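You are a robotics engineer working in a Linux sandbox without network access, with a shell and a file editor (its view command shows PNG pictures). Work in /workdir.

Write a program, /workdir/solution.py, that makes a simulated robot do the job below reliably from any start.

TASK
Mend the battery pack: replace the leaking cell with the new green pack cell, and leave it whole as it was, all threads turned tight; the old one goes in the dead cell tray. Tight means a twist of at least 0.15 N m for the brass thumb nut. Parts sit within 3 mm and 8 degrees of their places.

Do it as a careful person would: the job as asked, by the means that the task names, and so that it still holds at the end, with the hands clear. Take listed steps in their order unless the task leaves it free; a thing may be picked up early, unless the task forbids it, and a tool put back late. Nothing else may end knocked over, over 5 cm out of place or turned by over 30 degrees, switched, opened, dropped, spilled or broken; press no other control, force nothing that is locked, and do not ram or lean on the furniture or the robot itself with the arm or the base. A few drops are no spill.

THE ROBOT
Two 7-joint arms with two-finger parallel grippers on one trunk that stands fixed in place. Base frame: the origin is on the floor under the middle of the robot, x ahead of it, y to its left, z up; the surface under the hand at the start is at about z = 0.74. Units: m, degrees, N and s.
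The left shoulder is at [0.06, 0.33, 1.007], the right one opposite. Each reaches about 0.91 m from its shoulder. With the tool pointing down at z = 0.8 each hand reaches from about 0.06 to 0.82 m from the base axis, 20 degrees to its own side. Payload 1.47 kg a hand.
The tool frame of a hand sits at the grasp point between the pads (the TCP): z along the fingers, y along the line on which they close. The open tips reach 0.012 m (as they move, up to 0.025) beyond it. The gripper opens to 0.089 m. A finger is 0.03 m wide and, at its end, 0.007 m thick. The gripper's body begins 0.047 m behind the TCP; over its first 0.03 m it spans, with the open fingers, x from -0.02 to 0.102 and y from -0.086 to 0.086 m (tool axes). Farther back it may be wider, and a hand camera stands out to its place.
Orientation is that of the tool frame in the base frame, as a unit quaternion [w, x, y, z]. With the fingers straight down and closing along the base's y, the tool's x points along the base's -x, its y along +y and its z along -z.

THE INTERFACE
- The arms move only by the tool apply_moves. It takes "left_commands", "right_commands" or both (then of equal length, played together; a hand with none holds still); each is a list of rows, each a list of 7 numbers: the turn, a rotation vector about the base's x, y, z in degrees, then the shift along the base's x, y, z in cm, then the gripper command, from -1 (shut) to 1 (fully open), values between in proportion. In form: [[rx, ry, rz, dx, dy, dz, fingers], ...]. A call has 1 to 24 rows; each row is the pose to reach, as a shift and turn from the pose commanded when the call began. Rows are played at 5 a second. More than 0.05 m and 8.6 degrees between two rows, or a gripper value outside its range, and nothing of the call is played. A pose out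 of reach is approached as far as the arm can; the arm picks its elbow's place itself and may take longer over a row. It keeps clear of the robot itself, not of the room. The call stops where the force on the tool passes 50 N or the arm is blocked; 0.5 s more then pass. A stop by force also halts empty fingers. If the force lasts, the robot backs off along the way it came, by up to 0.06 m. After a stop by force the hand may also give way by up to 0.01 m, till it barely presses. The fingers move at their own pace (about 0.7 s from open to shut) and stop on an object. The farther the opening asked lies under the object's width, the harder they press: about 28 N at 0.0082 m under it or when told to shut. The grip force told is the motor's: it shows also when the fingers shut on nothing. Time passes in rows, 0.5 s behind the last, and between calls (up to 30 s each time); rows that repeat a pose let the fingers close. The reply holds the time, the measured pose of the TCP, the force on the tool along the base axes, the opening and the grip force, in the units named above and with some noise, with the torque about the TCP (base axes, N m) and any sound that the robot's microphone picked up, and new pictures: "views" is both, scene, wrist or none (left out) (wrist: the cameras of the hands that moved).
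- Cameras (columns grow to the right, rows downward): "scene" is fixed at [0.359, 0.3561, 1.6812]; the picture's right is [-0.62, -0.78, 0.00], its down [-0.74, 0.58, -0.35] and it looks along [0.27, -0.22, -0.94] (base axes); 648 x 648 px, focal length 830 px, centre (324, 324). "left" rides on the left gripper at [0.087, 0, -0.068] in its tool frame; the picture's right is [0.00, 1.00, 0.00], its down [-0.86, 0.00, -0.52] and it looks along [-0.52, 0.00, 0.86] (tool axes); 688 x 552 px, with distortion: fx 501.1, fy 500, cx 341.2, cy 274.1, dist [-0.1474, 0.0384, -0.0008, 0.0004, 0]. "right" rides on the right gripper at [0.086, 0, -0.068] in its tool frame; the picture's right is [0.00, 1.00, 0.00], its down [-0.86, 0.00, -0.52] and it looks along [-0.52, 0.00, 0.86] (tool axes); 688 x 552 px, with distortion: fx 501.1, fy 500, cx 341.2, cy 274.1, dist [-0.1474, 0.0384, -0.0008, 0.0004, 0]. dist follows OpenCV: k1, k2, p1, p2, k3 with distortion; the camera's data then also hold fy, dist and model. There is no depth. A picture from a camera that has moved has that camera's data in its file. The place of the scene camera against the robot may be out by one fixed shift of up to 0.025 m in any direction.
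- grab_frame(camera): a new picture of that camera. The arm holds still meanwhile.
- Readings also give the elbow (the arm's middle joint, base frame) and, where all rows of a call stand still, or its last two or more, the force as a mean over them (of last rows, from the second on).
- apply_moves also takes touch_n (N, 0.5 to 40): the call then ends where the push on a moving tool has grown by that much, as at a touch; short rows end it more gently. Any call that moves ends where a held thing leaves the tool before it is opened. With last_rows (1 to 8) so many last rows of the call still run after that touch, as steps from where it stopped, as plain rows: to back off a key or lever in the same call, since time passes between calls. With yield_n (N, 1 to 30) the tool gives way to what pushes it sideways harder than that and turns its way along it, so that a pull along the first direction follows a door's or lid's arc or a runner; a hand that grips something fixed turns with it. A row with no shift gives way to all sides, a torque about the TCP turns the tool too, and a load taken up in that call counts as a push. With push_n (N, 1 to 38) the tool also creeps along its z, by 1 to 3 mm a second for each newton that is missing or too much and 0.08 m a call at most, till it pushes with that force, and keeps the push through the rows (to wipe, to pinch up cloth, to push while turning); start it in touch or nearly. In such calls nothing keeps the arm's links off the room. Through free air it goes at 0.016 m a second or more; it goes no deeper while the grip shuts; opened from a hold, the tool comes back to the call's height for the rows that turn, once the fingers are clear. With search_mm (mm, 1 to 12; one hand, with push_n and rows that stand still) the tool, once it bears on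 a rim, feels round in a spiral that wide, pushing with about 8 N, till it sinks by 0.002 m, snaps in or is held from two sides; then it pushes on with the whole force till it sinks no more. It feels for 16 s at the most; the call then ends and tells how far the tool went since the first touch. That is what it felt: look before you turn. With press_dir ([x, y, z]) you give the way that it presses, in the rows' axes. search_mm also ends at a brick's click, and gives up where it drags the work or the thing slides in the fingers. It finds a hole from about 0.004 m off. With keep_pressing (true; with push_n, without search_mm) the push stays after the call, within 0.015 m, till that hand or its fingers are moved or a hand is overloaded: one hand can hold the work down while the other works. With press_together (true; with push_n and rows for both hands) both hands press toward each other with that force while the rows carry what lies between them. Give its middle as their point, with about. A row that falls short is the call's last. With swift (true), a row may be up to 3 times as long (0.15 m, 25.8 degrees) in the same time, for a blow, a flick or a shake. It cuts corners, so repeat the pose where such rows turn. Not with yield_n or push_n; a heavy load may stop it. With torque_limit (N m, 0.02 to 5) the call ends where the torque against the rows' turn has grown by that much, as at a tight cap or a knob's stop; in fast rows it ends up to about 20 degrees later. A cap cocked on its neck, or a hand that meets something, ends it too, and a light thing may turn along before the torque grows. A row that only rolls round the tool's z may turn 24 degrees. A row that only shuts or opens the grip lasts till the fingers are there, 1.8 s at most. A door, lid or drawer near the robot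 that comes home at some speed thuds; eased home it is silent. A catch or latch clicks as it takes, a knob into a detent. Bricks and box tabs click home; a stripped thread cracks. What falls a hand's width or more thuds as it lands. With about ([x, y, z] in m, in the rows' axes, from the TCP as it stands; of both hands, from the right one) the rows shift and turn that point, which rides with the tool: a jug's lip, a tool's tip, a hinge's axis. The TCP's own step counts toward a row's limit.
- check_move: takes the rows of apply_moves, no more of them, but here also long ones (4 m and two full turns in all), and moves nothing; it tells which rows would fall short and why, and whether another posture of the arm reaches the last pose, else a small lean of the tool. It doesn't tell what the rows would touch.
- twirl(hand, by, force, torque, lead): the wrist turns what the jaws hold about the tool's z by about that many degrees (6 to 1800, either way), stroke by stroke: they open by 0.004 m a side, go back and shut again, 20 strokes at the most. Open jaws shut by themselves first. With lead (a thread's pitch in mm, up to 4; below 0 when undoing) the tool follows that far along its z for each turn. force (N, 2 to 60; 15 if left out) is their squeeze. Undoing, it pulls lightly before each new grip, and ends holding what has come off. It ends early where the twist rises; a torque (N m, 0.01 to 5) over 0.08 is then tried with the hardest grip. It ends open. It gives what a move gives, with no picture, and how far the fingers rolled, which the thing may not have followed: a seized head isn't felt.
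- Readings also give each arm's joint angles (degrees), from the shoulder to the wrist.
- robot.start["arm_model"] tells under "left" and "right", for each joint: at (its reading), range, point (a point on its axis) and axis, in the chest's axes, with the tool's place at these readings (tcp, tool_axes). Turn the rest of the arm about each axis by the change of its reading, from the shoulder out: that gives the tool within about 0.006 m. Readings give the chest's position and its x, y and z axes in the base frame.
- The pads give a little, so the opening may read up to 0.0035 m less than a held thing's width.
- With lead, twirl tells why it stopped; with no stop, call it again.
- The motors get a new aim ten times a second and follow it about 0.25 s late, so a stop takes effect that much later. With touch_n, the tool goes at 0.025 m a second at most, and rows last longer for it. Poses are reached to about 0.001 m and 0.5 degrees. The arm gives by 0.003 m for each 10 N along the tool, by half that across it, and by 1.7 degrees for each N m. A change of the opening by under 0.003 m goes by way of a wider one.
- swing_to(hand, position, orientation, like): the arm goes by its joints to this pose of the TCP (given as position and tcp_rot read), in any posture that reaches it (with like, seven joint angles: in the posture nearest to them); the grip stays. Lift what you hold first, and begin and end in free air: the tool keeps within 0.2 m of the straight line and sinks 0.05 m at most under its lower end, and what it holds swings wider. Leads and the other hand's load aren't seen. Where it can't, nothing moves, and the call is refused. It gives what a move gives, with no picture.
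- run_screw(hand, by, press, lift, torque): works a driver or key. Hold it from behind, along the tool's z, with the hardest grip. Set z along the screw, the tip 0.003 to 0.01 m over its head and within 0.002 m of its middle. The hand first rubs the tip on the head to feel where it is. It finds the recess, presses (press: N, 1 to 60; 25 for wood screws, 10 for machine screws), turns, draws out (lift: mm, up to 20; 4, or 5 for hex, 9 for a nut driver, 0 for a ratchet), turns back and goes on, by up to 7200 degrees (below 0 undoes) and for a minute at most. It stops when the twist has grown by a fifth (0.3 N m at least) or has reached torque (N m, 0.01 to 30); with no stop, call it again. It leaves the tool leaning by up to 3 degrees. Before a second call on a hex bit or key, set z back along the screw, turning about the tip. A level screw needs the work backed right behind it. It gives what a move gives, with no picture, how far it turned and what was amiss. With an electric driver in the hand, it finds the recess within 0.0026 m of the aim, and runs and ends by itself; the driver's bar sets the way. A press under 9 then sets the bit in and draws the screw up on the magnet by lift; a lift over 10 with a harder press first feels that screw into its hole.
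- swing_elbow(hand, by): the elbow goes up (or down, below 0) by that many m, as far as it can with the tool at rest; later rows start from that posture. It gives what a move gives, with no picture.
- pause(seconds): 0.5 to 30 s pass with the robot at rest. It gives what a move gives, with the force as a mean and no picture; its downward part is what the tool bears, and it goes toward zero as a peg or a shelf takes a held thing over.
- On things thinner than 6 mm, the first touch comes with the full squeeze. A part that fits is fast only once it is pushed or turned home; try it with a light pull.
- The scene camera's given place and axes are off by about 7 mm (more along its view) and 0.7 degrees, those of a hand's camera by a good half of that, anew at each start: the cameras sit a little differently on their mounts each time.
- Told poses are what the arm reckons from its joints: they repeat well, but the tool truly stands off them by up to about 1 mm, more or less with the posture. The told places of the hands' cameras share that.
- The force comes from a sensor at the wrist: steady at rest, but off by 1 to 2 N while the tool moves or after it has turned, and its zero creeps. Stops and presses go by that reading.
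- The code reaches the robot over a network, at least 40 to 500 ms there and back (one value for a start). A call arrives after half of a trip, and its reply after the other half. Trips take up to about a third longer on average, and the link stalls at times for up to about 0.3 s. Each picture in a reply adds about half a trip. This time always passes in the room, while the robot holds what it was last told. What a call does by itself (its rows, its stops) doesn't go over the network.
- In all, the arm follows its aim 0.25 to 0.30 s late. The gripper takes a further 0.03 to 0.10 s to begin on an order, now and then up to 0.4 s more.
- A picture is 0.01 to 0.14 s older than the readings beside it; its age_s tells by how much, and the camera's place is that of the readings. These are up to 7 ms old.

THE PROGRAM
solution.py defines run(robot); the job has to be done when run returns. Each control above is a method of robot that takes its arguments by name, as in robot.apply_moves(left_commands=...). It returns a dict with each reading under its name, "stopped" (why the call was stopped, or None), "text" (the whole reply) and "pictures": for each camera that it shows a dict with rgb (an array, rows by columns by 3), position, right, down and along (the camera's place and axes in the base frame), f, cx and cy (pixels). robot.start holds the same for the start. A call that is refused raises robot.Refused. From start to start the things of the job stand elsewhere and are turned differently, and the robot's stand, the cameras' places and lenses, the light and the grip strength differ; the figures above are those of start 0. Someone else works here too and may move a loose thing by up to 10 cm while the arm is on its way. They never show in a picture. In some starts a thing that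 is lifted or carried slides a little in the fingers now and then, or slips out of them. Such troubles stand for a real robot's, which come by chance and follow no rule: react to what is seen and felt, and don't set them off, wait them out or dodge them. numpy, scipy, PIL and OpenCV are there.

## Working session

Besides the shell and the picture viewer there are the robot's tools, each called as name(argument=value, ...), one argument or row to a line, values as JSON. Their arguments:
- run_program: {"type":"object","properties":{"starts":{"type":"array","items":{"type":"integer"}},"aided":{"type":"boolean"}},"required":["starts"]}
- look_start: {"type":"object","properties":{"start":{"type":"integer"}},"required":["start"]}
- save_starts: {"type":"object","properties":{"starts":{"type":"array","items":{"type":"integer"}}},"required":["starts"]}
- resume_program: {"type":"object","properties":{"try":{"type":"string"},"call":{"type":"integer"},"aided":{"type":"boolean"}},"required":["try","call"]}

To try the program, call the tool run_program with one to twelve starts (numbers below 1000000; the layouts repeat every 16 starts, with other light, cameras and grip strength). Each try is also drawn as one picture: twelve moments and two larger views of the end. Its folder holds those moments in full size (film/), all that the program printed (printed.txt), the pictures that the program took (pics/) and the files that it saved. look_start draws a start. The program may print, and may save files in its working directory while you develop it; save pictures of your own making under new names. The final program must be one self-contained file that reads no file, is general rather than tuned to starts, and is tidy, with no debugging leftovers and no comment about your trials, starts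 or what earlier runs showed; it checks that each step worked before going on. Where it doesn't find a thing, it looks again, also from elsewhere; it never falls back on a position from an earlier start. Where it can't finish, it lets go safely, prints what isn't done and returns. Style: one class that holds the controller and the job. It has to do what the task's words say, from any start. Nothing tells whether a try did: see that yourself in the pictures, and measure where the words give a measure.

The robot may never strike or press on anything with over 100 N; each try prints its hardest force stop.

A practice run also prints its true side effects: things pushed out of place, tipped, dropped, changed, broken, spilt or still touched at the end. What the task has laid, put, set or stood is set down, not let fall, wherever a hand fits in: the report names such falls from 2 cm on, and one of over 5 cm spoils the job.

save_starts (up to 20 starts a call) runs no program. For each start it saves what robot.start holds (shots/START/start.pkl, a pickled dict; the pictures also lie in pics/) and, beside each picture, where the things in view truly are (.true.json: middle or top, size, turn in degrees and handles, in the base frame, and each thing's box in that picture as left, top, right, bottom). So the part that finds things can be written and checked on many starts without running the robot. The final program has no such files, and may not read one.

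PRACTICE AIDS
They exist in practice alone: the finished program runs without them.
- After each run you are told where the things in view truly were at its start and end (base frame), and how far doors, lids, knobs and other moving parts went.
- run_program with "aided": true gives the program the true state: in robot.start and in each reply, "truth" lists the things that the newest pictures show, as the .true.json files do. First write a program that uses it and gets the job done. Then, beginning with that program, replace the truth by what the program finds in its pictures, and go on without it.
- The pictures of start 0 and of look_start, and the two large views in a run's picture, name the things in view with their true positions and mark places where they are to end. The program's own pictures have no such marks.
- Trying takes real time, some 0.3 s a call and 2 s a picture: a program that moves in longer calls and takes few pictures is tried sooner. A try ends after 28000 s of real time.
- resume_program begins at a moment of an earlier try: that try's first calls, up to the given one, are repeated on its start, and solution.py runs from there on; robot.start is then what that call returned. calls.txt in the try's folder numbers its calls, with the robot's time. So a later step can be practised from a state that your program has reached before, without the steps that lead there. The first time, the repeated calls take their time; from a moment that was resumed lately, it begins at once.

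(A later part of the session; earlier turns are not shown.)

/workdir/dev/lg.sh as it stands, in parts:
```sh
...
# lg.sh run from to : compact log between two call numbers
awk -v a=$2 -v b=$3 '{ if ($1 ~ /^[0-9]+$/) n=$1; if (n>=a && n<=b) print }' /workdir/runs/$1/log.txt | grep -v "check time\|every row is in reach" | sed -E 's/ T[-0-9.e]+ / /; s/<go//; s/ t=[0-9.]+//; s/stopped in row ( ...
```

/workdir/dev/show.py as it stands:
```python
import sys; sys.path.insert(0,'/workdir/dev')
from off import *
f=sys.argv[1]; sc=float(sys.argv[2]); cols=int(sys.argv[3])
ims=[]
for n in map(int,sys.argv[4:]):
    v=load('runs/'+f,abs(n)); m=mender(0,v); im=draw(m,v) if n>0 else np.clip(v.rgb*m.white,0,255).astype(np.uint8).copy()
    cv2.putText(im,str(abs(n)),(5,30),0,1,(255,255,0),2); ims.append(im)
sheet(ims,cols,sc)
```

View /workdir/tmp/v.png

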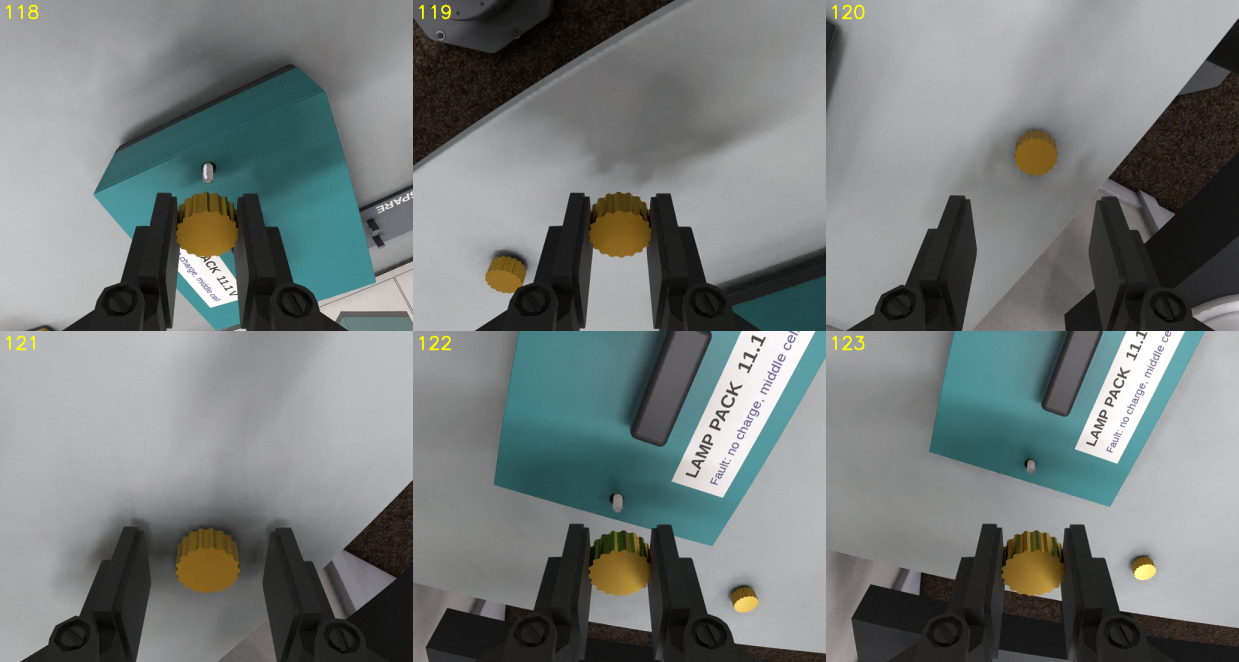

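```bash
cd /workdir; awk '$1>=744 && $1<=777' runs/024_start2/log.txt | grep "roll\|load\|feel" | sed -E 's/<[a-z_<]*//; s/ t=[0-9.]+//; s/ j[-0-9,]+//; s/stopped in row ([0-9]+) \((left|right) hand\):?/r\1/' | cut -c1-130 | head -14; echo; grep "unscrew" runs/024_start2/log.txt | sed -n '8,34p' | grep "roll\|load\|feel" | sed -E 's/<[a-z_<]*//; s/ t=[0-9.]+//; s/ j[-0-9,]+//; s/stopped in row ([0-9]+) \((left|right) hand\):?/r\1/' | cut -c1-130; sed -n 935,955p runs/024_start2/log.txt | grep -v "every row" | sed -E 's/<[a-z_<]*//; s/ t=[0-9.]+//; s/ j[-0-9,]+//' | cut -c1-150
```

```text
745 roll [23] l[0.4793 0.2927 0.8362 | -30.5 -0.1 0.1] F[-1.0, -0.9, -0.2] T-0.2 w0.0241 sw52
746 load pause[0.5] l[0.4794 0.2927 0.8362 | -30.3 0.0 0.0] F[-2.9, -1.8, 0.6] T-0.24 w0.0241 sw52
747 feel [4, 2] l[0.4794 0.2925 0.8362 | -30.1 -0.1 0.1] F[-0.9, -0.9, 0.1] T-0.11 w0.0241 sw52 STOP r3 
749 roll [12] l[0.4799 0.2925 0.8361 | 59.9 0.1 0.5] F[0.6, 0.1, -0.1] T0.02 w0.036 sw7
751 roll [15] l[0.4782 0.2912 0.8359 | -30.1 -0.0 -0.1] F[-4.4, -3.1, 1.7] T-0.22 w0.0241 sw52
752 load pause[0.5] l[0.4782 0.2912 0.8359 | -30.1 -0.0 -0.1] F[-4.5, -3.1, 1.7] T-0.24 w0.0241 sw52
753 feel [4, 2] l[0.4782 0.2914 0.8359 | -30.1 -0.1 0.0] F[-2.3, -2.3, 0.6] T-0.19 w0.0241 sw52 STOP r2 
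755 roll [12] l[0.4799 0.2925 0.8361 | 59.7 -0.3 0.2] F[0.1, 0.3, 0.1] T0.03 w0.036 sw6
757 roll [15] l[0.4783 0.2908 0.8352 | -30.3 -0.1 -0.2] F[-4.1, -3.9, -0.1] T-0.3 w0.0237 sw51
758 load pause[0.5] l[0.4783 0.2909 0.8352 | -30.3 -0.1 -0.1] F[-4.5, -4.2, -0.1] T-0.3 w0.0237 sw51
759 feel [4, 2] l[0.4782 0.2913 0.8351 | -30.3 -0.0 -0.1] F[-2.6, -2.7, 0.1] T-0.16 w0.0237 sw51 STOP r3 
761 roll [13] l[0.4800 0.2923 0.8358 | 59.5 -0.1 0.2] F[1.3, -0.4, 0.2] T0.04 w0.0364 sw6
763 roll [15] l[0.4809 0.2937 0.8361 | -29.8 -0.1 0.5] F[3.0, 0.5, 1.5] T-0.01 w0.0241 sw51
764 load pause[0.5] l[0.4809 0.2937 0.8361 | -29.9 -0.1 0.5] F[2.5, 0.5, 1.9] T-0.01 w0.0241 sw51

58 roll [23] l[0.4725 0.3014 0.8314 | -29.5 0.2 -0.2] F[-0.3, -0.4, 0.2] T-0.08 w0.0241 sw67
60 roll [13] l[0.4726 0.3015 0.8316 | 59.6 0.4 -0.0] F[0.1, -0.4, 0.4] T-0.04 w0.036 sw14
62 roll [15] l[0.4724 0.3014 0.8317 | -30.0 -0.0 -0.1] F[-1.1, -0.3, 0.0] T-0.04 w0.0241 sw69
64 roll [12] l[0.4723 0.3012 0.8319 | 59.7 0.3 -0.1] F[0.0, 0.0, -0.2] T-0.03 w0.036 sw14
66 roll [15] l[0.4719 0.3012 0.8324 | -30.0 0.2 -0.2] F[-1.9, -1.4, 1.4] T-0.06 w0.0237 sw69
68 roll [12] l[0.4719 0.3016 0.8323 | 59.3 0.5 -0.1] F[0.0, 0.0, -0.2] T-0.03 w0.036 sw15
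70 roll [15] l[0.4722 0.3016 0.8327 | -30.0 0.1 -0.0] F[-1.0, -0.3, 0.0] T-0.07 w0.0237 sw70
72 roll [12] l[0.4724 0.3021 0.8326 | 59.7 0.6 -0.1] F[0.0, 0.1, -0.2] T-0.03 w0.0356 sw16
74 roll [15] l[0.4724 0.3015 0.8333 | -30.1 0.2 -0.1] F[-0.4, 0.0, 0.1] T-0.04 w0.0237 sw70
76 roll [12] l[0.4717 0.3015 0.8334 | 59.8 0.5 0.0] F[0.2, -0.4, 0.1] T-0.04 w0.0356 sw17
78 roll [15] l[0.4720 0.3017 0.8340 | -29.7 0.2 -0.1] F[-1.3, -0.4, 0.2] T-0.08 w0.0237 sw71
80 roll [13] l[0.4725 0.3019 0.8343 | 59.9 0.4 -0.2] F[-0.4, -0.6, -0.2] T-0.04 w0.0356 sw17
82 roll [15] l[0.4722 0.3016 0.8345 | -30.4 0.1 -0.1] F[-0.3, 0.1, -0.1] T-0.05 w0.0237 sw71
704 move [15, 2.5] l[0.3702 0.2671 0.7692 | -13.1 0.1 -0.0] F[0.1, 0.3, -0.1] T0.01 w0.046 sw19
705 VIEW 110 look
   fit thumb nut(table) v[110] [0.3705 0.2668 0.7407 | -43.4 0.0 0.0] sup 0.52 seen 1.00 d [0.0006 0.0004 0.0000 | -0.2 0.0 0.0]
706 fingers [2] l[0.3705 0.2671 0.7694 | -13.1 0.1 -0.0] F[0.0, 0.3, 0.5] T0.0 w0.0237 sw19
707 load pause[0.5] l[0.3705 0.2671 0.7694 | -13.1 0.1 -0.0] F[0.1, 0.2, 0.6] T0.0 w0.0237 sw19
708 feel [17, 20] l[0.3699 0.2673 0.7886 | -13.1 0.1 -0.0] F[-0.3, -0.3, 0.1] T0.02 w0.0237 sw24
709 load pause[0.5] l[0.3700 0.2672 0.7894 | -13.1 0.1 -0.0] F[-0.3, -0.1, -0.4] T0.0 w0.0237 sw24
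710 move [2] l[0.3698 0.2671 0.7990 | -13.1 0.1 -0.0] F[0.2, -0.1, -0.6] T0.0 w0.0237 sw26
711 move [7] l[0.3695 0.2671 0.8712 | -13.1 0.1 -0.0] F[0.1, -0.2, -0.5] T0.0 w0.0237 sw36
712 tuck swing_elbow['left', -0.06865836805570566] l[0.3699 0.2675 0.8708 | -13.1 0.1 0.1] F[-0.1, 0.0, -0.4] T0.01 w0.0237 sw58
713 move [17] l[0.4500 0.2853 0.8704 | -123.8 0.2 0.5] F[0.1, 0.0, -1.1] T0.11 w0.0237 sw24
714 tuck swing_elbow['left', -0.029653813118748984] l[0.4500 0.2852 0.8703 | -123.7 -0.3 0.2] F[0.2, -0.1, -0.9] T0.11 w0.0237 sw35
715 move [7] l[0.4790 0.2926 0.8716 | -164.9 0.3 -0.2] F[0.2, 0.1, -0.8] T0.12 w0.0237 sw24
716 VIEW 111 aim
   gauge thumb nut v111 [-0.0023 0.0001 -0.0286 | -0.0 -0.5 -0.0] d[-2.4  0.1  0.1] sup 0.69 score 24/14
   fit pack(table) v[111] [0.4663 0.2297 0.7407 | -103.0 0.0 0.0] sup 0.58 seen 0.65 d [0.0004 0.0011 0.0000 | -0.2 0.0 0.0]
   fit studs(pack) v[111] [0.4658 0.2308 0.7407 | -103.0 0.0 0.0] sup 0.87 seen 1.00 d [-0.0010 -0.0007 0.0000 | 0.0 0.0 0.0]
717 move [2] l[0.4772 0.2930 0.8630 | -165.2 0.8 -0.0] F[0.1, 0.0, -0.8] T0.12 w0.0237 sw23
718 move [5, 2.5] l[0.4787 0.2922 0.8449 | -165.2 0.2 0.1] F[0.1, 0.1, -0.4] T0.0 w0.0237 sw22
719 VIEW 112 aim
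   gauge thumb nut v112 [-0.0020 0.0002 -0.0285 | -0.0 -0.5 0.0] d[0.2 0.1 0.1] sup 0.63 score 20/16
```

```bash
cd /workdir; f() { sed -n $2,$3p runs/$1/log.txt | grep -v "every row is in reach" | sed -E 's/ T[-0-9.e]+ / /; s/<go//; s/ t=[0-9.]+//; s/stopped in row ([0-9]+) \((left|right) hand\):?/r\1/; s/ j[-0-9,]+//' | cut -c1-${4:-175}; }; f 024_start5 395 425 230; echo ...; f 024_start5 560 605 230
```

```text
292 VIEW 37 set_down<park<take_off
   gauge clamp bar v37 [0.0327 0.0007 -0.0426 | 179.9 -20.2 0.0] d[ 0.4  0.4 -2.7] sup 0.92 score 16/16
INJECT clamp bar [0.4206 0.1727 0.7734 | -90.0 -0.0 0.0]
293 move<settle<set_down<park [2] l[0.4217 0.1256 0.8051 | 90.0 -20.2 0.0] F[-0.2, -0.2, 0.1] w0.0141 sw24
294 move<settle<set_down<park [3] l[0.4217 0.1256 0.8050 | 90.0 -20.2 0.0] F[-0.1, -0.2, 0.0] w0.0 sw24
TROUBLE the clamp bar slipped out of the fingers
295 fingers<recover<recover [2] l[0.4217 0.1256 0.8050 | 90.0 -20.2 0.0] F[-0.2, -0.1, -0.2] w0.0039 sw24
296 tuck<move<recover<recover swing_elbow['left', -0.017632958509188567] l[0.4218 0.1254 0.8051 | 90.0 -20.2 0.0] F[0.0, -0.2, 0.0] w0.0039 sw32
297 move<recover<recover [12] l[0.4217 0.1253 0.9098 | 90.0 -20.2 0.0] F[-0.2, -0.3, -0.2] w0.0039 sw28
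298 fingers<search<retrace<take_off [2] l[0.4217 0.1253 0.9097 | 90.0 -20.2 0.0] F[-0.1, -0.1, 0.0] w0.06 sw28
299 move<travel<examine<search [4] l[0.4210 0.1519 0.9417 | 89.8 0.4 -0.1] F[0.1, -0.3, -0.3] w0.06 sw23
300 VIEW 38 examine<search<retrace<take_off
301 move<travel<examine<search [17] l[0.4400 0.1752 0.9405 | -164.7 -0.2 0.1] F[0.1, -0.2, 0.1] w0.06 sw44
302 VIEW 39 examine<search<retrace<take_off
303 tuck<move<travel<examine swing_elbow['left', 0.04638281688878366] l[0.4400 0.1761 0.9406 | -164.8 -0.2 0.1] F[0.4, 0.1, -0.2] w0.06 sw22
304 move<travel<examine<search [14] l[0.4164 0.1900 0.9408 | -75.0 0.1 0.1] F[-0.1, -0.1, -0.2] w0.06 sw46
305 VIEW 40 examine<search<retrace<take_off
   locate clamp bar v[38, 39, 40] [0.4267 0.1689 0.7467 | -77.1 -0.2 0.0] 10 ['0.87/1.00/188'] [([0.427, 0.17, 0.745], 13.0, 180), ([0.542, 0.13, 0.776], -67.0, 0)]
== STEP 7 take off the clamp bar call 305
306 tuck<move<travel<hold_down swing_elbow['left', 0.039251631138519066] l[0.4166 0.1900 0.9408 | -75.0 0.1 0.1] F[0.0, -0.2, -0.2] w0.06 sw31 cpu2.5
307 tuck<move<travel<hold_down swing_elbow['left', -0.04764601438758753] l[0.4165 0.1899 0.9408 | -75.0 0.2 0.1] F[0.2, -0.2, 0.1] w0.06 sw49
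308 tuck<move<travel<hold_down swing_elbow['left', 0.04799600393007977] l[0.4166 0.1901 0.9408 | -75.0 0.1 0.1] F[0.1, 0.1, -0.3] w0.06 sw30
309 move<travel<hold_down<pick_up [5] l[0.5290 0.1689 0.9407 | -75.0 0.2 0.0] F[0.3, -0.2, -0.2] w0.06 sw19
310 VIEW 41 look<hold_down<pick_up<take_off
   fit pack(table) v[41] [0.5340 0.1463 0.7408 | -67.1 0.0 0.0] sup 0.86 seen 1.00 d [0.0035 -0.0015 0.0000 | -0.2 0.0 0.0]
   chose [0.5415 0.1286 0.8000 | -157.1 0.0 0.0] [ 0.0148 -0.0126]
313 move<hold_down<pick_up<take_off [21] r[0.4371 -0.0043 0.9760 | 134.8 -0.2 -50.0] F[-1.2, 1.9, 1.7] w0.0
314 move<hold_down<pick_up<take_off [5] r[0.4367 -0.0035 0.8756 | 135.4 0.2 -50.0] F[-1.0, 1.9, 1.7] w0.0
315 move<hold_down<pick_up<take_off [5] r[0.4968 0.0555 0.8057 | 135.0 0.1 -50.1] F[-1.1, 1.7, 1.8] w0.0
...
   top of new cell: -1.50 mm
== STEP 11 fit the clamp bar call 413
414 fingers<reach_for<pick_up<put_on [2] l[0.5305 0.1451 0.8157 | 113.5 -0.2 -0.0] F[0.2, 0.1, 0.0] w0.0267 sw34
   chose [0.4267 0.1689 0.7694 | 102.9 0.0 0.0] [0.0148 0.0113 0.0111 0.0079]
416 move<travel<reach_for<pick_up [2] l[0.5306 0.1447 0.8411 | 113.5 -0.2 -0.0] F[0.1, -0.2, 0.2] w0.0267 sw33
417 move<travel<reach_for<pick_up [5] l[0.4265 0.1687 0.8400 | 102.9 0.2 0.0] F[0.2, -0.1, 0.1] w0.0267 sw25
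418 VIEW 56 look<reach_for<pick_up<put_on
   fit clamp bar(table) v[56] [0.4267 0.1688 0.7409 | -77.2 -0.3 -0.0] sup 1.00 seen 1.00 d [0.0001 -0.0001 0.0001 | -0.1 -0.3 -0.0]
419 move<settle<reach_for<pick_up [2] l[0.4268 0.1692 0.8351 | 102.9 0.1 0.1] F[0.1, -0.1, 0.0] w0.0267 sw25
420 move<creep<reach_for<pick_up [15, 2.5] l[0.4269 0.1695 0.7733 | 102.9 0.3 -0.2] F[-0.3, 0.2, 0.2] w0.0267 sw24 STOP r15
421 move<creep<reach_for<pick_up [2, 2.5] l[0.4270 0.1694 0.7733 | 103.1 0.4 -0.3] F[0.0, 0.3, 0.4] w0.0267 sw24 STOP r2 
422 VIEW 57 look<reach_for<pick_up<put_on
   fit clamp bar(table) v[57] [0.4260 0.1688 0.7412 | -77.2 -0.2 0.0] sup 1.00 seen 1.00 d [-0.0002 -0.0006 0.0004 | -0.0 0.1 -0.0]
TROUBLE something is in the way of the clamp bar
423 move<recover<recover [15] l[0.4271 0.1690 0.9113 | 103.1 0.4 -0.3] F[0.2, 0.1, -0.2] w0.0267 sw29
424 fingers<search<retrace<take_off [2] l[0.4271 0.1689 0.9112 | 103.1 0.3 -0.2] F[0.2, 0.3, 0.0] w0.06 sw29
425 move<travel<examine<search [3] l[0.4309 0.1505 0.9403 | 104.8 0.0 0.0] F[0.1, 0.4, 0.0] w0.06 sw31
426 VIEW 58 examine<search<retrace<take_off
427 move<travel<examine<search [14] l[0.4454 0.1740 0.9405 | -164.7 -0.0 0.1] F[-0.1, 0.1, -0.1] w0.06 sw52
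428 VIEW 59 examine<search<retrace<take_off
429 tuck<move<travel<examine swing_elbow['left', 0.07071683468225674] l[0.4450 0.1735 0.9406 | -164.8 0.1 0.1] F[0.3, 0.4, 0.2] w0.06 sw23
430 move<travel<examine<search [14] l[0.4214 0.1879 0.9409 | -75.0 -0.1 -0.1] F[0.2, 0.2, 0.2] w0.06 sw48
431 VIEW 60 examine<search<retrace<take_off
   locate clamp bar v[58, 59, 60] [0.4266 0.1688 0.7468 | 102.8 -0.1 0.0] 10 ['0.98/1.00/225'] [([0.427, 0.17, 0.745], 13.0, 180)]
432 fingers<reach_for<pick_up<put_on [2] l[0.4214 0.1877 0.9409 | -75.0 -0.1 -0.1] F[0.2, 0.1, 0.0] w0.0267 sw48 cpu2.2
   chose [0.4266 0.1688 0.7694 | -77.2 0.0 0.0] [0.0148 0.0113 0.0111 0.0079]
434 tuck<move<travel<reach_for swing_elbow['left', 0.05164151350627207] l[0.4215 0.1883 0.9408 | -75.0 -0.1 -0.1] F[0.2, 0.1, -0.1] w0.0267 sw26
435 tuck<move<travel<reach_for swing_elbow['left', -0.020880071974787064] l[0.4215 0.1880 0.9410 | -75.0 -0.1 -0.1] F[0.0, -0.2, 0.0] w0.0267 sw34
436 move<travel<reach_for<pick_up [5] l[0.4257 0.1684 0.8346 | -76.9 -0.1 -0.3] F[0.0, 0.1, -0.1] w0.0267 sw25
437 VIEW 61 look<reach_for<pick_up<put_on
   fit clamp bar(table) v[61] [0.4271 0.1667 0.7407 | 102.8 -1.2 0.0] sup 1.00 seen 1.00 d [-0.0022 -0.0000 -0.0001 | -0.1 -1.2 0.0]
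438 move<settle<reach_for<pick_up [2] l[0.4279 0.1666 0.8346 | -77.5 1.0 0.1] F[0.0, 0.2, 0.0] w0.0267 sw26
439 move<settle<reach_for<pick_up [2] l[0.4276 0.1660 0.8335 | -77.5 1.4 0.3] F[0.0, 0.1, 0.2] w0.0267 sw26
440 move<settle<reach_for<pick_up [2] l[0.4274 0.1661 0.8349 | -76.9 1.3 -0.4] F[-0.1, 0.2, 0.1] w0.0267 sw26
441 move<creep<reach_for<pick_up [15, 2.5] l[0.4272 0.1658 0.7736 | -77.1 1.1 0.0] F[0.0, 0.2, 0.9] w0.0267 sw26 STOP r15
442 move<creep<reach_for<pick_up [2, 2.5] l[0.4273 0.1659 0.7736 | -77.1 1.0 -0.1] F[-0.4, 0.3, 0.6] w0.0267 sw26 STOP r2 
443 VIEW 62 look<reach_for<pick_up<put_on
   fit clamp bar(table) v[62] [0.4270 0.1681 0.7412 | 102.8 -0.2 -0.0] sup 1.00 seen 1.00 d [0.0014 -0.0001 0.0005 | 0.0 1.0 0.0]
TROUBLE something is in the way of the clamp bar
444 move<recover<recover [15] l[0.4274 0.1662 0.9111 | -77.1 1.1 0.0] F[0.0, 0.0, -0.2] w0.0267 sw30
445 fingers<search<retrace<take_off [2] l[0.4272 0.1661 0.9108 | -77.1 1.0 -0.1] F[0.1, 0.0, -0.2] w0.06 sw30
446 move<travel<examine<search [3] l[0.4220 0.1869 0.9409 | -75.2 0.1 -0.1] F[0.1, 0.1, -0.3] w0.06 sw34
447 VIEW 63 examine<search<retrace<take_off
448 move<travel<examine<search [10] l[0.4410 0.1818 0.9409 | -134.7 0.0 -0.1] F[0.0, -0.1, 0.0] w0.06 sw18
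```

```bash
cd /workdir; python dev/show.py 024_start5 0.6 3 -56 -57 -58 -59 -61 -62
```

```text
(no output)
```

View /workdir/tmp/v.png

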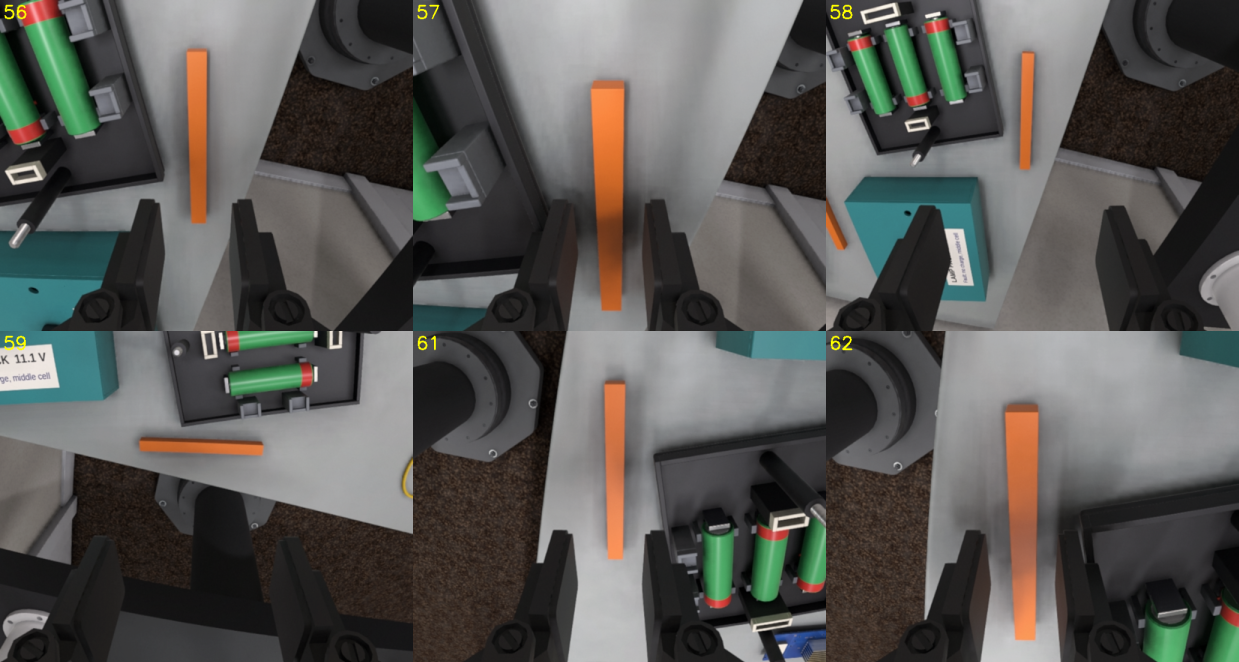

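```bash
cd /workdir; f() { sed -n $2,$3p runs/$1/log.txt | grep -v "every row is in reach\|tuck<\|examine<\|<examine" | sed -E 's/ T[-0-9.e]+ / /; s/<go//; s/ t=[0-9.]+//; s/stopped in row ([0-9]+) \((left|right) hand\):?/r\1/; s/ j[-0-9,]+//' | cut -c1-${4:-175}; }; f 024_start2 622 634 200; echo ...; f 024_start13 380 398 220; echo ...;  f 024_start13 630 643 200; echo ...; f 024_start4 530 545 200;  echo ...; f 024_start4 600 678 220
```

```text
458 fingers<reach_for<pick_up<put_on [2] l[0.4686 0.2491 0.8258 | 166.7 0.2 -0.1] F[0.0, 0.3, -0.1] w0.0268 sw36
   chose [0.3635 0.1763 0.7693 | 67.8 0.0 0.0] [0.0146 0.0111 0.0111 0.0099]
460 move<travel<reach_for<pick_up [16] l[0.3632 0.1767 0.8409 | 67.6 -0.2 -0.3] F[0.4, 0.2, 0.1] w0.0268 sw25
461 VIEW 61 look<reach_for<pick_up<put_on
   fit clamp bar(table) v[61] [0.3634 0.1761 0.7407 | -112.3 -0.4 0.0] sup 1.00 seen 1.00 d [0.0002 0.0000 0.0000 | -0.0 -0.4 0.0]
462 move<settle<reach_for<pick_up [2] l[0.3634 0.1764 0.8341 | 67.6 0.2 0.1] F[0.0, 0.0, 0.2] w0.0268 sw24
463 move<creep<reach_for<pick_up [14, 2.5] l[0.3634 0.1760 0.7807 | 68.0 0.4 0.0] F[-1.1, 0.2, 2.3] w0.0268 sw12 STOP r12
464 move<creep<reach_for<pick_up [4, 2.5] l[0.3644 0.1757 0.7808 | 68.1 0.4 0.0] F[-1.1, 0.3, 2.2] w0.0268 sw12 STOP r2 
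465 VIEW 62 look<reach_for<pick_up<put_on
   fit clamp bar(table) v[62] [0.3636 0.1764 0.7411 | -112.3 -0.2 0.0] sup 1.00 seen 1.00 d [-0.0003 0.0001 0.0003 | 0.0 0.2 0.0]
TROUBLE something is in the way of the clamp bar
...
   locate clamp bar v[31, 32, 33] [0.4800 0.0525 0.7763 | -17.3 -0.2 0.0] 10 ['1.00/1.00/241'] [([0.48, 0.053, 0.775], -173.0, 90), ([0.486, 0.029, 0.776], -109.0, 0)]
298 fingers<reach_for<pick_up<take_off [2] l[0.4812 0.1392 0.9402 | -74.9 0.3 0.2] F[-0.3, -0.6, 0.2] w0.0172 sw30 cpu3.1
   chose [0.4799 0.0526 0.7999 | 162.7 0.2 0.0] [-0.0034 -0.0037 -0.004  -0.0044]
300 move<travel<reach_for<pick_up [19] l[0.4799 0.0529 0.8653 | 162.6 -0.2 -0.1] F[0.4, 0.5, 0.2] w0.0172 sw17
301 VIEW 34 look<reach_for<pick_up<take_off
   fit clamp bar(table) v[34] [0.4802 0.0527 0.7714 | -17.3 -0.5 -0.0] sup 1.00 seen 1.00 d [0.0001 0.0002 0.0001 | -0.1 -0.3 -0.0]
302 move<settle<reach_for<pick_up [2] l[0.4796 0.0530 0.8650 | 162.8 0.8 0.1] F[0.3, 0.1, -0.1] w0.0172 sw16
303 move<creep<reach_for<pick_up [14, 2.5] l[0.4801 0.0519 0.8061 | 162.8 0.7 0.1] F[-0.4, 0.4, 1.8] w0.0172 sw19 STOP r14
304 move<creep<reach_for<pick_up [3, 2.5] l[0.4799 0.0518 0.8062 | 162.6 0.7 0.1] F[0.0, 0.4, 0.5] w0.0172 sw19 STOP r2 
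305 VIEW 35 look<reach_for<pick_up<take_off
   fit clamp bar(table) v[35] [0.4801 0.0529 0.7718 | -17.0 -0.6 0.0] sup 1.00 seen 1.00 d [-0.0001 0.0002 0.0004 | 0.3 -0.0 0.0]
TROUBLE something is in the way of the clamp bar
...
   chose [0.4473 0.2280 0.7690 | -112.1 0.0 0.0] [0.0123 0.008  0.0077 0.0068]
479 move<travel<reach_for<pick_up [3] l[0.4919 0.0461 0.8703 | -109.4 -0.1 0.2] F[0.0, 0.0, -0.4] w0.0268 sw28
481 move<travel<reach_for<pick_up [8] l[0.4463 0.2276 0.8701 | -112.0 0.1 0.2] F[0.0, -0.2, -0.3] w0.0268 sw28
482 move<travel<reach_for<pick_up [3] l[0.4476 0.2276 0.8345 | -112.0 -0.1 -0.2] F[-0.3, 0.0, 0.0] w0.0268 sw25
483 VIEW 70 look<reach_for<pick_up<put_on
   fit clamp bar(table) v[70] [0.4473 0.2274 0.7405 | 67.9 -0.3 0.0] sup 1.00 seen 1.00 d [-0.0006 -0.0003 0.0001 | 0.0 -0.3 0.0]
484 move<creep<reach_for<pick_up [15, 2.5] l[0.4477 0.2278 0.8031 | -112.0 -0.2 0.0] F[0.7, -0.3, 0.8] w0.0268 sw25 STOP r9 
485 move<creep<reach_for<pick_up [8, 2.5] l[0.4478 0.2279 0.8032 | -112.0 -0.1 -0.1] F[-0.5, 0.4, 0.9] w0.0268 sw24 STOP r2 
486 VIEW 71 look<reach_for<pick_up<put_on
   fit clamp bar(table) v[71] [0.4474 0.2278 0.7408 | 67.9 -0.4 0.0] sup 1.00 seen 1.00 d [0.0003 0.0001 0.0003 | 0.0 -0.2 0.0]
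TROUBLE something is in the way of the clamp bar
487 move<recover<recover [12] l[0.4476 0.2280 0.9104 | -112.0 0.4 -0.3] F[-0.3, 0.4, -0.4] w0.0268 sw31
...
392 move<creep<reach_for<pick_up [15, 2.5] l[0.4374 0.3052 0.7844 | -87.1 0.0 0.0] F[0.3, -0.3, 0.0] w0.022 sw18
393 VIEW 53 look<reach_for<pick_up<discard
   fit pack(table) v[53] [0.4374 0.3052 0.7407 | -87.1 0.0 0.0] sup 0.62 seen 0.54 d [0.0003 0.0002 0.0000 | 0.0 0.0 0.0]
394 fingers<grip<pick_up<discard [2] l[0.4364 0.3053 0.7845 | -87.2 0.0 0.0] F[-1.6, 0.0, 0.3] w0.0183 sw17
395 load<pick_up<discard pause[0.5] l[0.4365 0.3053 0.7845 | -87.2 0.0 -0.2] F[-1.7, 0.2, 0.4] w0.0183 sw17
396 feel<pick_up<discard [17, 20] l[0.4370 0.3049 0.8042 | -87.1 0.0 0.0] F[0.0, 0.4, -0.6] w0.0183 sw17 HEARD pop
397 load<pick_up<discard pause[0.5] l[0.4375 0.3048 0.8045 | -87.1 0.0 0.0] F[0.0, 0.0, -0.7] w0.0183 sw17
398 move<pick_up<discard [7] l[0.4379 0.3050 0.8668 | -87.1 -0.0 0.2] F[-0.7, -0.2, 0.1] w0.0 sw24
TROUBLE the leaking cell slipped out of the fingers
399 fingers<recover<recover [2] l[0.4371 0.3049 0.8669 | -87.1 -0.0 0.2] F[-0.6, -0.6, 0.3] w0.0041 sw25
400 move<recover<recover [6] l[0.4376 0.3047 0.9098 | -87.1 0.1 0.1] F[0.0, -0.3, -0.8] w0.0041 sw29
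401 let_up<recover<recover [9] r[0.3883 0.2354 0.7920 | -44.7 -0.4 49.7] F[0.1, 0.4, -0.7] w0.0
402 move<let_up<recover<recover [6] r[0.3172 0.1644 0.8860 | -45.2 0.1 50.1] F[0.4, 0.0, -0.8] w0.0
403 move<let_up<recover<recover [5] r[0.3171 0.1644 0.9858 | -45.2 0.1 50.1] F[0.1, 0.1, -0.6] w0.0
404 move<let_up<recover<recover [19] r[0.4204 -0.3605 1.0599 | -100.0 0.1 0.1] F[0.0, 0.0, -0.2] w0.0
405 fingers<in_tray<discard [2] l[0.4379 0.3051 0.9102 | -87.1 0.0 0.0] F[0.0, -0.3, -0.1] w0.06 sw29
...
451 fingers<in_tray<discard [2] l[0.6070 0.4882 0.8291 | -89.7 18.0 0.1] F[0.3, 0.2, 0.3] w0.06 sw35
452 move<travel<in_tray<discard [5] l[0.6073 0.4886 0.9413 | -89.7 18.1 0.2] F[0.0, -0.1, 0.3] w0.06 sw32
453 move<travel<in_tray<discard [11] l[0.4796 0.2193 0.9408 | -89.9 18.0 -0.1] F[0.0, 0.0, 0.4] w0.06 sw31
454 move<travel<in_tray<discard [10] l[0.4796 0.2207 0.9405 | -150.1 20.1 -0.2] F[-0.9, 0.8, 0.6] w0.06 sw23
456 move<travel<in_tray<discard [10] l[0.5847 0.4445 0.9410 | -149.9 20.1 0.3] F[-0.6, 0.7, 0.1] w0.06 sw24
457 move<travel<in_tray<discard [3] l[0.6091 0.4943 0.9398 | -150.0 19.9 -0.0] F[-0.2, 0.3, 0.4] w0.06 sw25
458 move<travel<in_tray<discard [3] l[0.6086 0.4950 0.8918 | -150.0 19.9 -0.0] F[-0.8, 0.3, 0.9] w0.06 sw25
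459 VIEW 62 in_tray<discard
   fit dead cell tray(table) v[62] [0.6069 0.4932 0.7407 | 90.0 0.0 0.0] sup 0.97 seen 0.86 d [-0.0001 -0.0005 0.0000 | 0.0 0.0 0.0]
   share 0.14
== STEP 10 fit the new cell call 459
460 fingers<reach_for<pick_up<put_on [2] l[0.6087 0.4950 0.8920 | -150.0 20.0 0.1] F[-0.6, 0.9, 0.4] w0.0319 sw25
   chose [0.6151 0.2666 0.7719 | 104.9 -0.2 -0.0] [0.0298 0.0264 0.0263 0.0263]
462 move<travel<reach_for<pick_up [3] l[0.6080 0.4944 0.9405 | -150.0 20.0 0.1] F[-0.4, 0.3, 0.3] w0.0319 sw25
464 move<travel<reach_for<pick_up [17] l[0.6152 0.2671 0.9403 | 105.0 -0.2 -0.3] F[0.1, -0.3, 0.4] w0.0319 sw29
465 move<travel<reach_for<pick_up [5] l[0.6151 0.2668 0.8377 | 105.1 -0.1 -0.2] F[0.1, 0.0, 1.0] w0.0319 sw31
466 VIEW 63 look<reach_for<pick_up<put_on
   fit new cell(table) v[63] [0.6151 0.2666 0.7406 | -75.1 0.2 0.0] sup 0.00 seen 1.00 d [-0.0000 0.0000 0.0000 | 0.0 0.0 -0.0]
TROUBLE the new cell is not where it was
467 move<recover<recover [9] l[0.6151 0.2666 0.9103 | 105.1 -0.1 0.1] F[0.1, 0.0, 0.7] w0.0319 sw30
468 fingers<search<retrace<take_off [2] l[0.6152 0.2666 0.9105 | 105.1 -0.2 0.1] F[0.2, -0.2, 0.5] w0.06 sw30
   locate new cell v[64, 65, 66] [0.7194 0.3126 0.7530 | -72.0 -3.0 -0.0] 20 ['0.78/0.60/84'] [([0.721, 0.312, 0.749], 110.0, 16), ([0.469, 0.306, 0.761], -87.0, 0)]
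476 fingers<reach_for<pick_up<take_off [2] l[0.6098 0.2858 0.9408 | -75.2 -0.1 -0.1] F[0.4, 0.1, 0.9] w0.0319 sw41 cpu4.3
   chose [0.7129 0.3327 0.7725 | -72.0 -23.0 0.0] [-0.0157 -0.0172 -0.0177 -0.0189]
478 move<travel<reach_for<pick_up [5] l[0.7130 0.3327 0.9413 | -72.2 -23.1 0.1] F[0.2, -0.2, 1.2] w0.0319 sw39
479 move<travel<reach_for<pick_up [5] l[0.7129 0.3325 0.8371 | -72.2 -23.1 0.1] F[0.0, 0.0, 0.9] w0.0319 sw40
480 VIEW 67 look<reach_for<pick_up<take_off
   fit new cell(table) v[67] [0.7215 0.3111 0.7438 | -70.4 -3.0 0.0] sup 0.62 seen 1.00 d [-0.0032 0.0015 -0.0001 | 1.7 -0.0 0.1]
481 move<settle<reach_for<pick_up [2] l[0.7131 0.3360 0.8369 | -70.4 -22.9 0.1] F[0.5, -0.1, 0.8] w0.0319 sw40
482 move<creep<reach_for<pick_up [14, 2.5] l[0.7124 0.3356 0.7727 | -70.4 -22.9 0.1] F[0.2, -0.7, 0.0] w0.0319 sw39
483 VIEW 68 look<reach_for<pick_up<take_off
   fit new cell(table) v[68] [0.7218 0.3119 0.7437 | -70.0 -3.0 0.0] sup 0.28 seen 1.00 d [-0.0007 0.0006 -0.0000 | 0.4 0.0 0.0]
TROUBLE the new cell is not where it was
484 move<recover<recover [15] l[0.7124 0.3360 0.9102 | -70.1 -23.1 -0.3] F[-0.5, 0.2, 0.3] w0.0319 sw40
485 fingers<search<retrace<take_off [2] l[0.7124 0.3359 0.9101 | -70.1 -23.1 -0.3] F[-0.3, 0.1, 0.3] w0.06 sw40
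   locate new cell v[69, 70, 71] [0.7196 0.3155 0.7489 | -70.5 0.5 0.0] 20 ['0.80/1.00/126'] [([0.721, 0.312, 0.749], 110.0, 16), ([0.469, 0.306, 0.761], -87.0, 0)]
495 fingers<reach_for<pick_up<put_on [2] l[0.7310 0.2956 0.9473 | 120.2 19.5 -0.2] F[-0.9, 0.8, -0.1] w0.0319 sw16 cpu4.5
   chose [0.7198 0.3150 0.7716 | -70.5 -10.0 -0.0] [-0.0145 -0.0154 -0.0185 -0.02  ]
499 move<travel<reach_for<pick_up [10] l[0.4801 0.2200 0.9441 | 120.2 19.6 -0.3] F[-0.7, 1.2, -0.4] w0.0319 sw40
501 move<travel<reach_for<pick_up [20] l[0.4805 0.2200 0.9437 | -111.1 -2.7 -0.2] F[-0.3, 0.2, -0.3] w0.0319 sw58
503 move<travel<reach_for<pick_up [7] l[0.4802 0.2200 0.9440 | -70.6 -10.2 0.2] F[0.4, 0.1, -0.1] w0.0319 sw35
504 move<travel<reach_for<pick_up [10] l[0.7198 0.3155 0.9404 | -70.6 -10.1 0.0] F[0.2, -0.3, -0.4] w0.0319 sw41
506 move<travel<reach_for<pick_up [5] l[0.7191 0.3150 0.8371 | -70.5 -10.0 0.0] F[-0.2, -0.2, 0.1] w0.0319 sw30
507 VIEW 72 look<reach_for<pick_up<put_on
   fit new cell(table) v[72] [0.7215 0.3104 0.7403 | -70.5 0.6 0.0] sup 0.78 seen 1.00 d [0.0007 0.0001 -0.0004 | -0.0 0.6 -0.0]
508 move<settle<reach_for<pick_up [2] l[0.7204 0.3143 0.8358 | -70.5 -9.5 0.1] F[-0.1, 0.0, 0.1] w0.0319 sw31
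509 move<creep<reach_for<pick_up [14, 2.5] l[0.7205 0.3135 0.7814 | -70.5 -9.6 0.1] F[0.1, -0.1, 0.0] w0.0319 sw30 STOP r13
510 move<creep<reach_for<pick_up [4, 2.5] l[0.7206 0.3145 0.7809 | -70.5 -9.4 0.0] F[-0.6, 0.0, 0.9] w0.0319 sw30 STOP r2 
511 VIEW 73 look<reach_for<pick_up<put_on
   fit new cell(table) v[73] [0.7219 0.3101 0.7404 | -70.6 0.5 -0.0] sup 0.49 seen 1.00 d [0.0004 0.0002 0.0000 | -0.0 -0.1 0.0]
TROUBLE something is in the way of the new cell
512 move<recover<recover [14] l[0.7203 0.3142 0.9106 | -70.5 -9.4 0.0] F[-0.2, -0.1, -0.1] w0.0319 sw29
513 fingers<search<retrace<take_off [2] l[0.7203 0.3140 0.9105 | -70.5 -9.4 0.0] F[-0.1, -0.1, -0.1] w0.06 sw29
```

```bash
cd /workdir; python - <<E
import cv2, numpy as np
ims=[]
for run,n in (('2',61),('2',62),('13',34),('13',35),('13',70),('13',71),('4',66),('4',68),('4',73)):
    im=cv2.resize(cv2.imread(f'runs/024_start{run}/v/{n:03d}.png'),None,fx=0.6,fy=0.6,interpolation=cv2.INTER_AREA)
    cv2.putText(im,f'{run}:{n}',(5,20),0,0.7,(0,255,255),2); ims.append(im)
cv2.imwrite('tmp/v.png',np.vstack([np.hstack(ims[i:i+3]) for i in (0,3,6)]))
E
```

```text
(no output)
```

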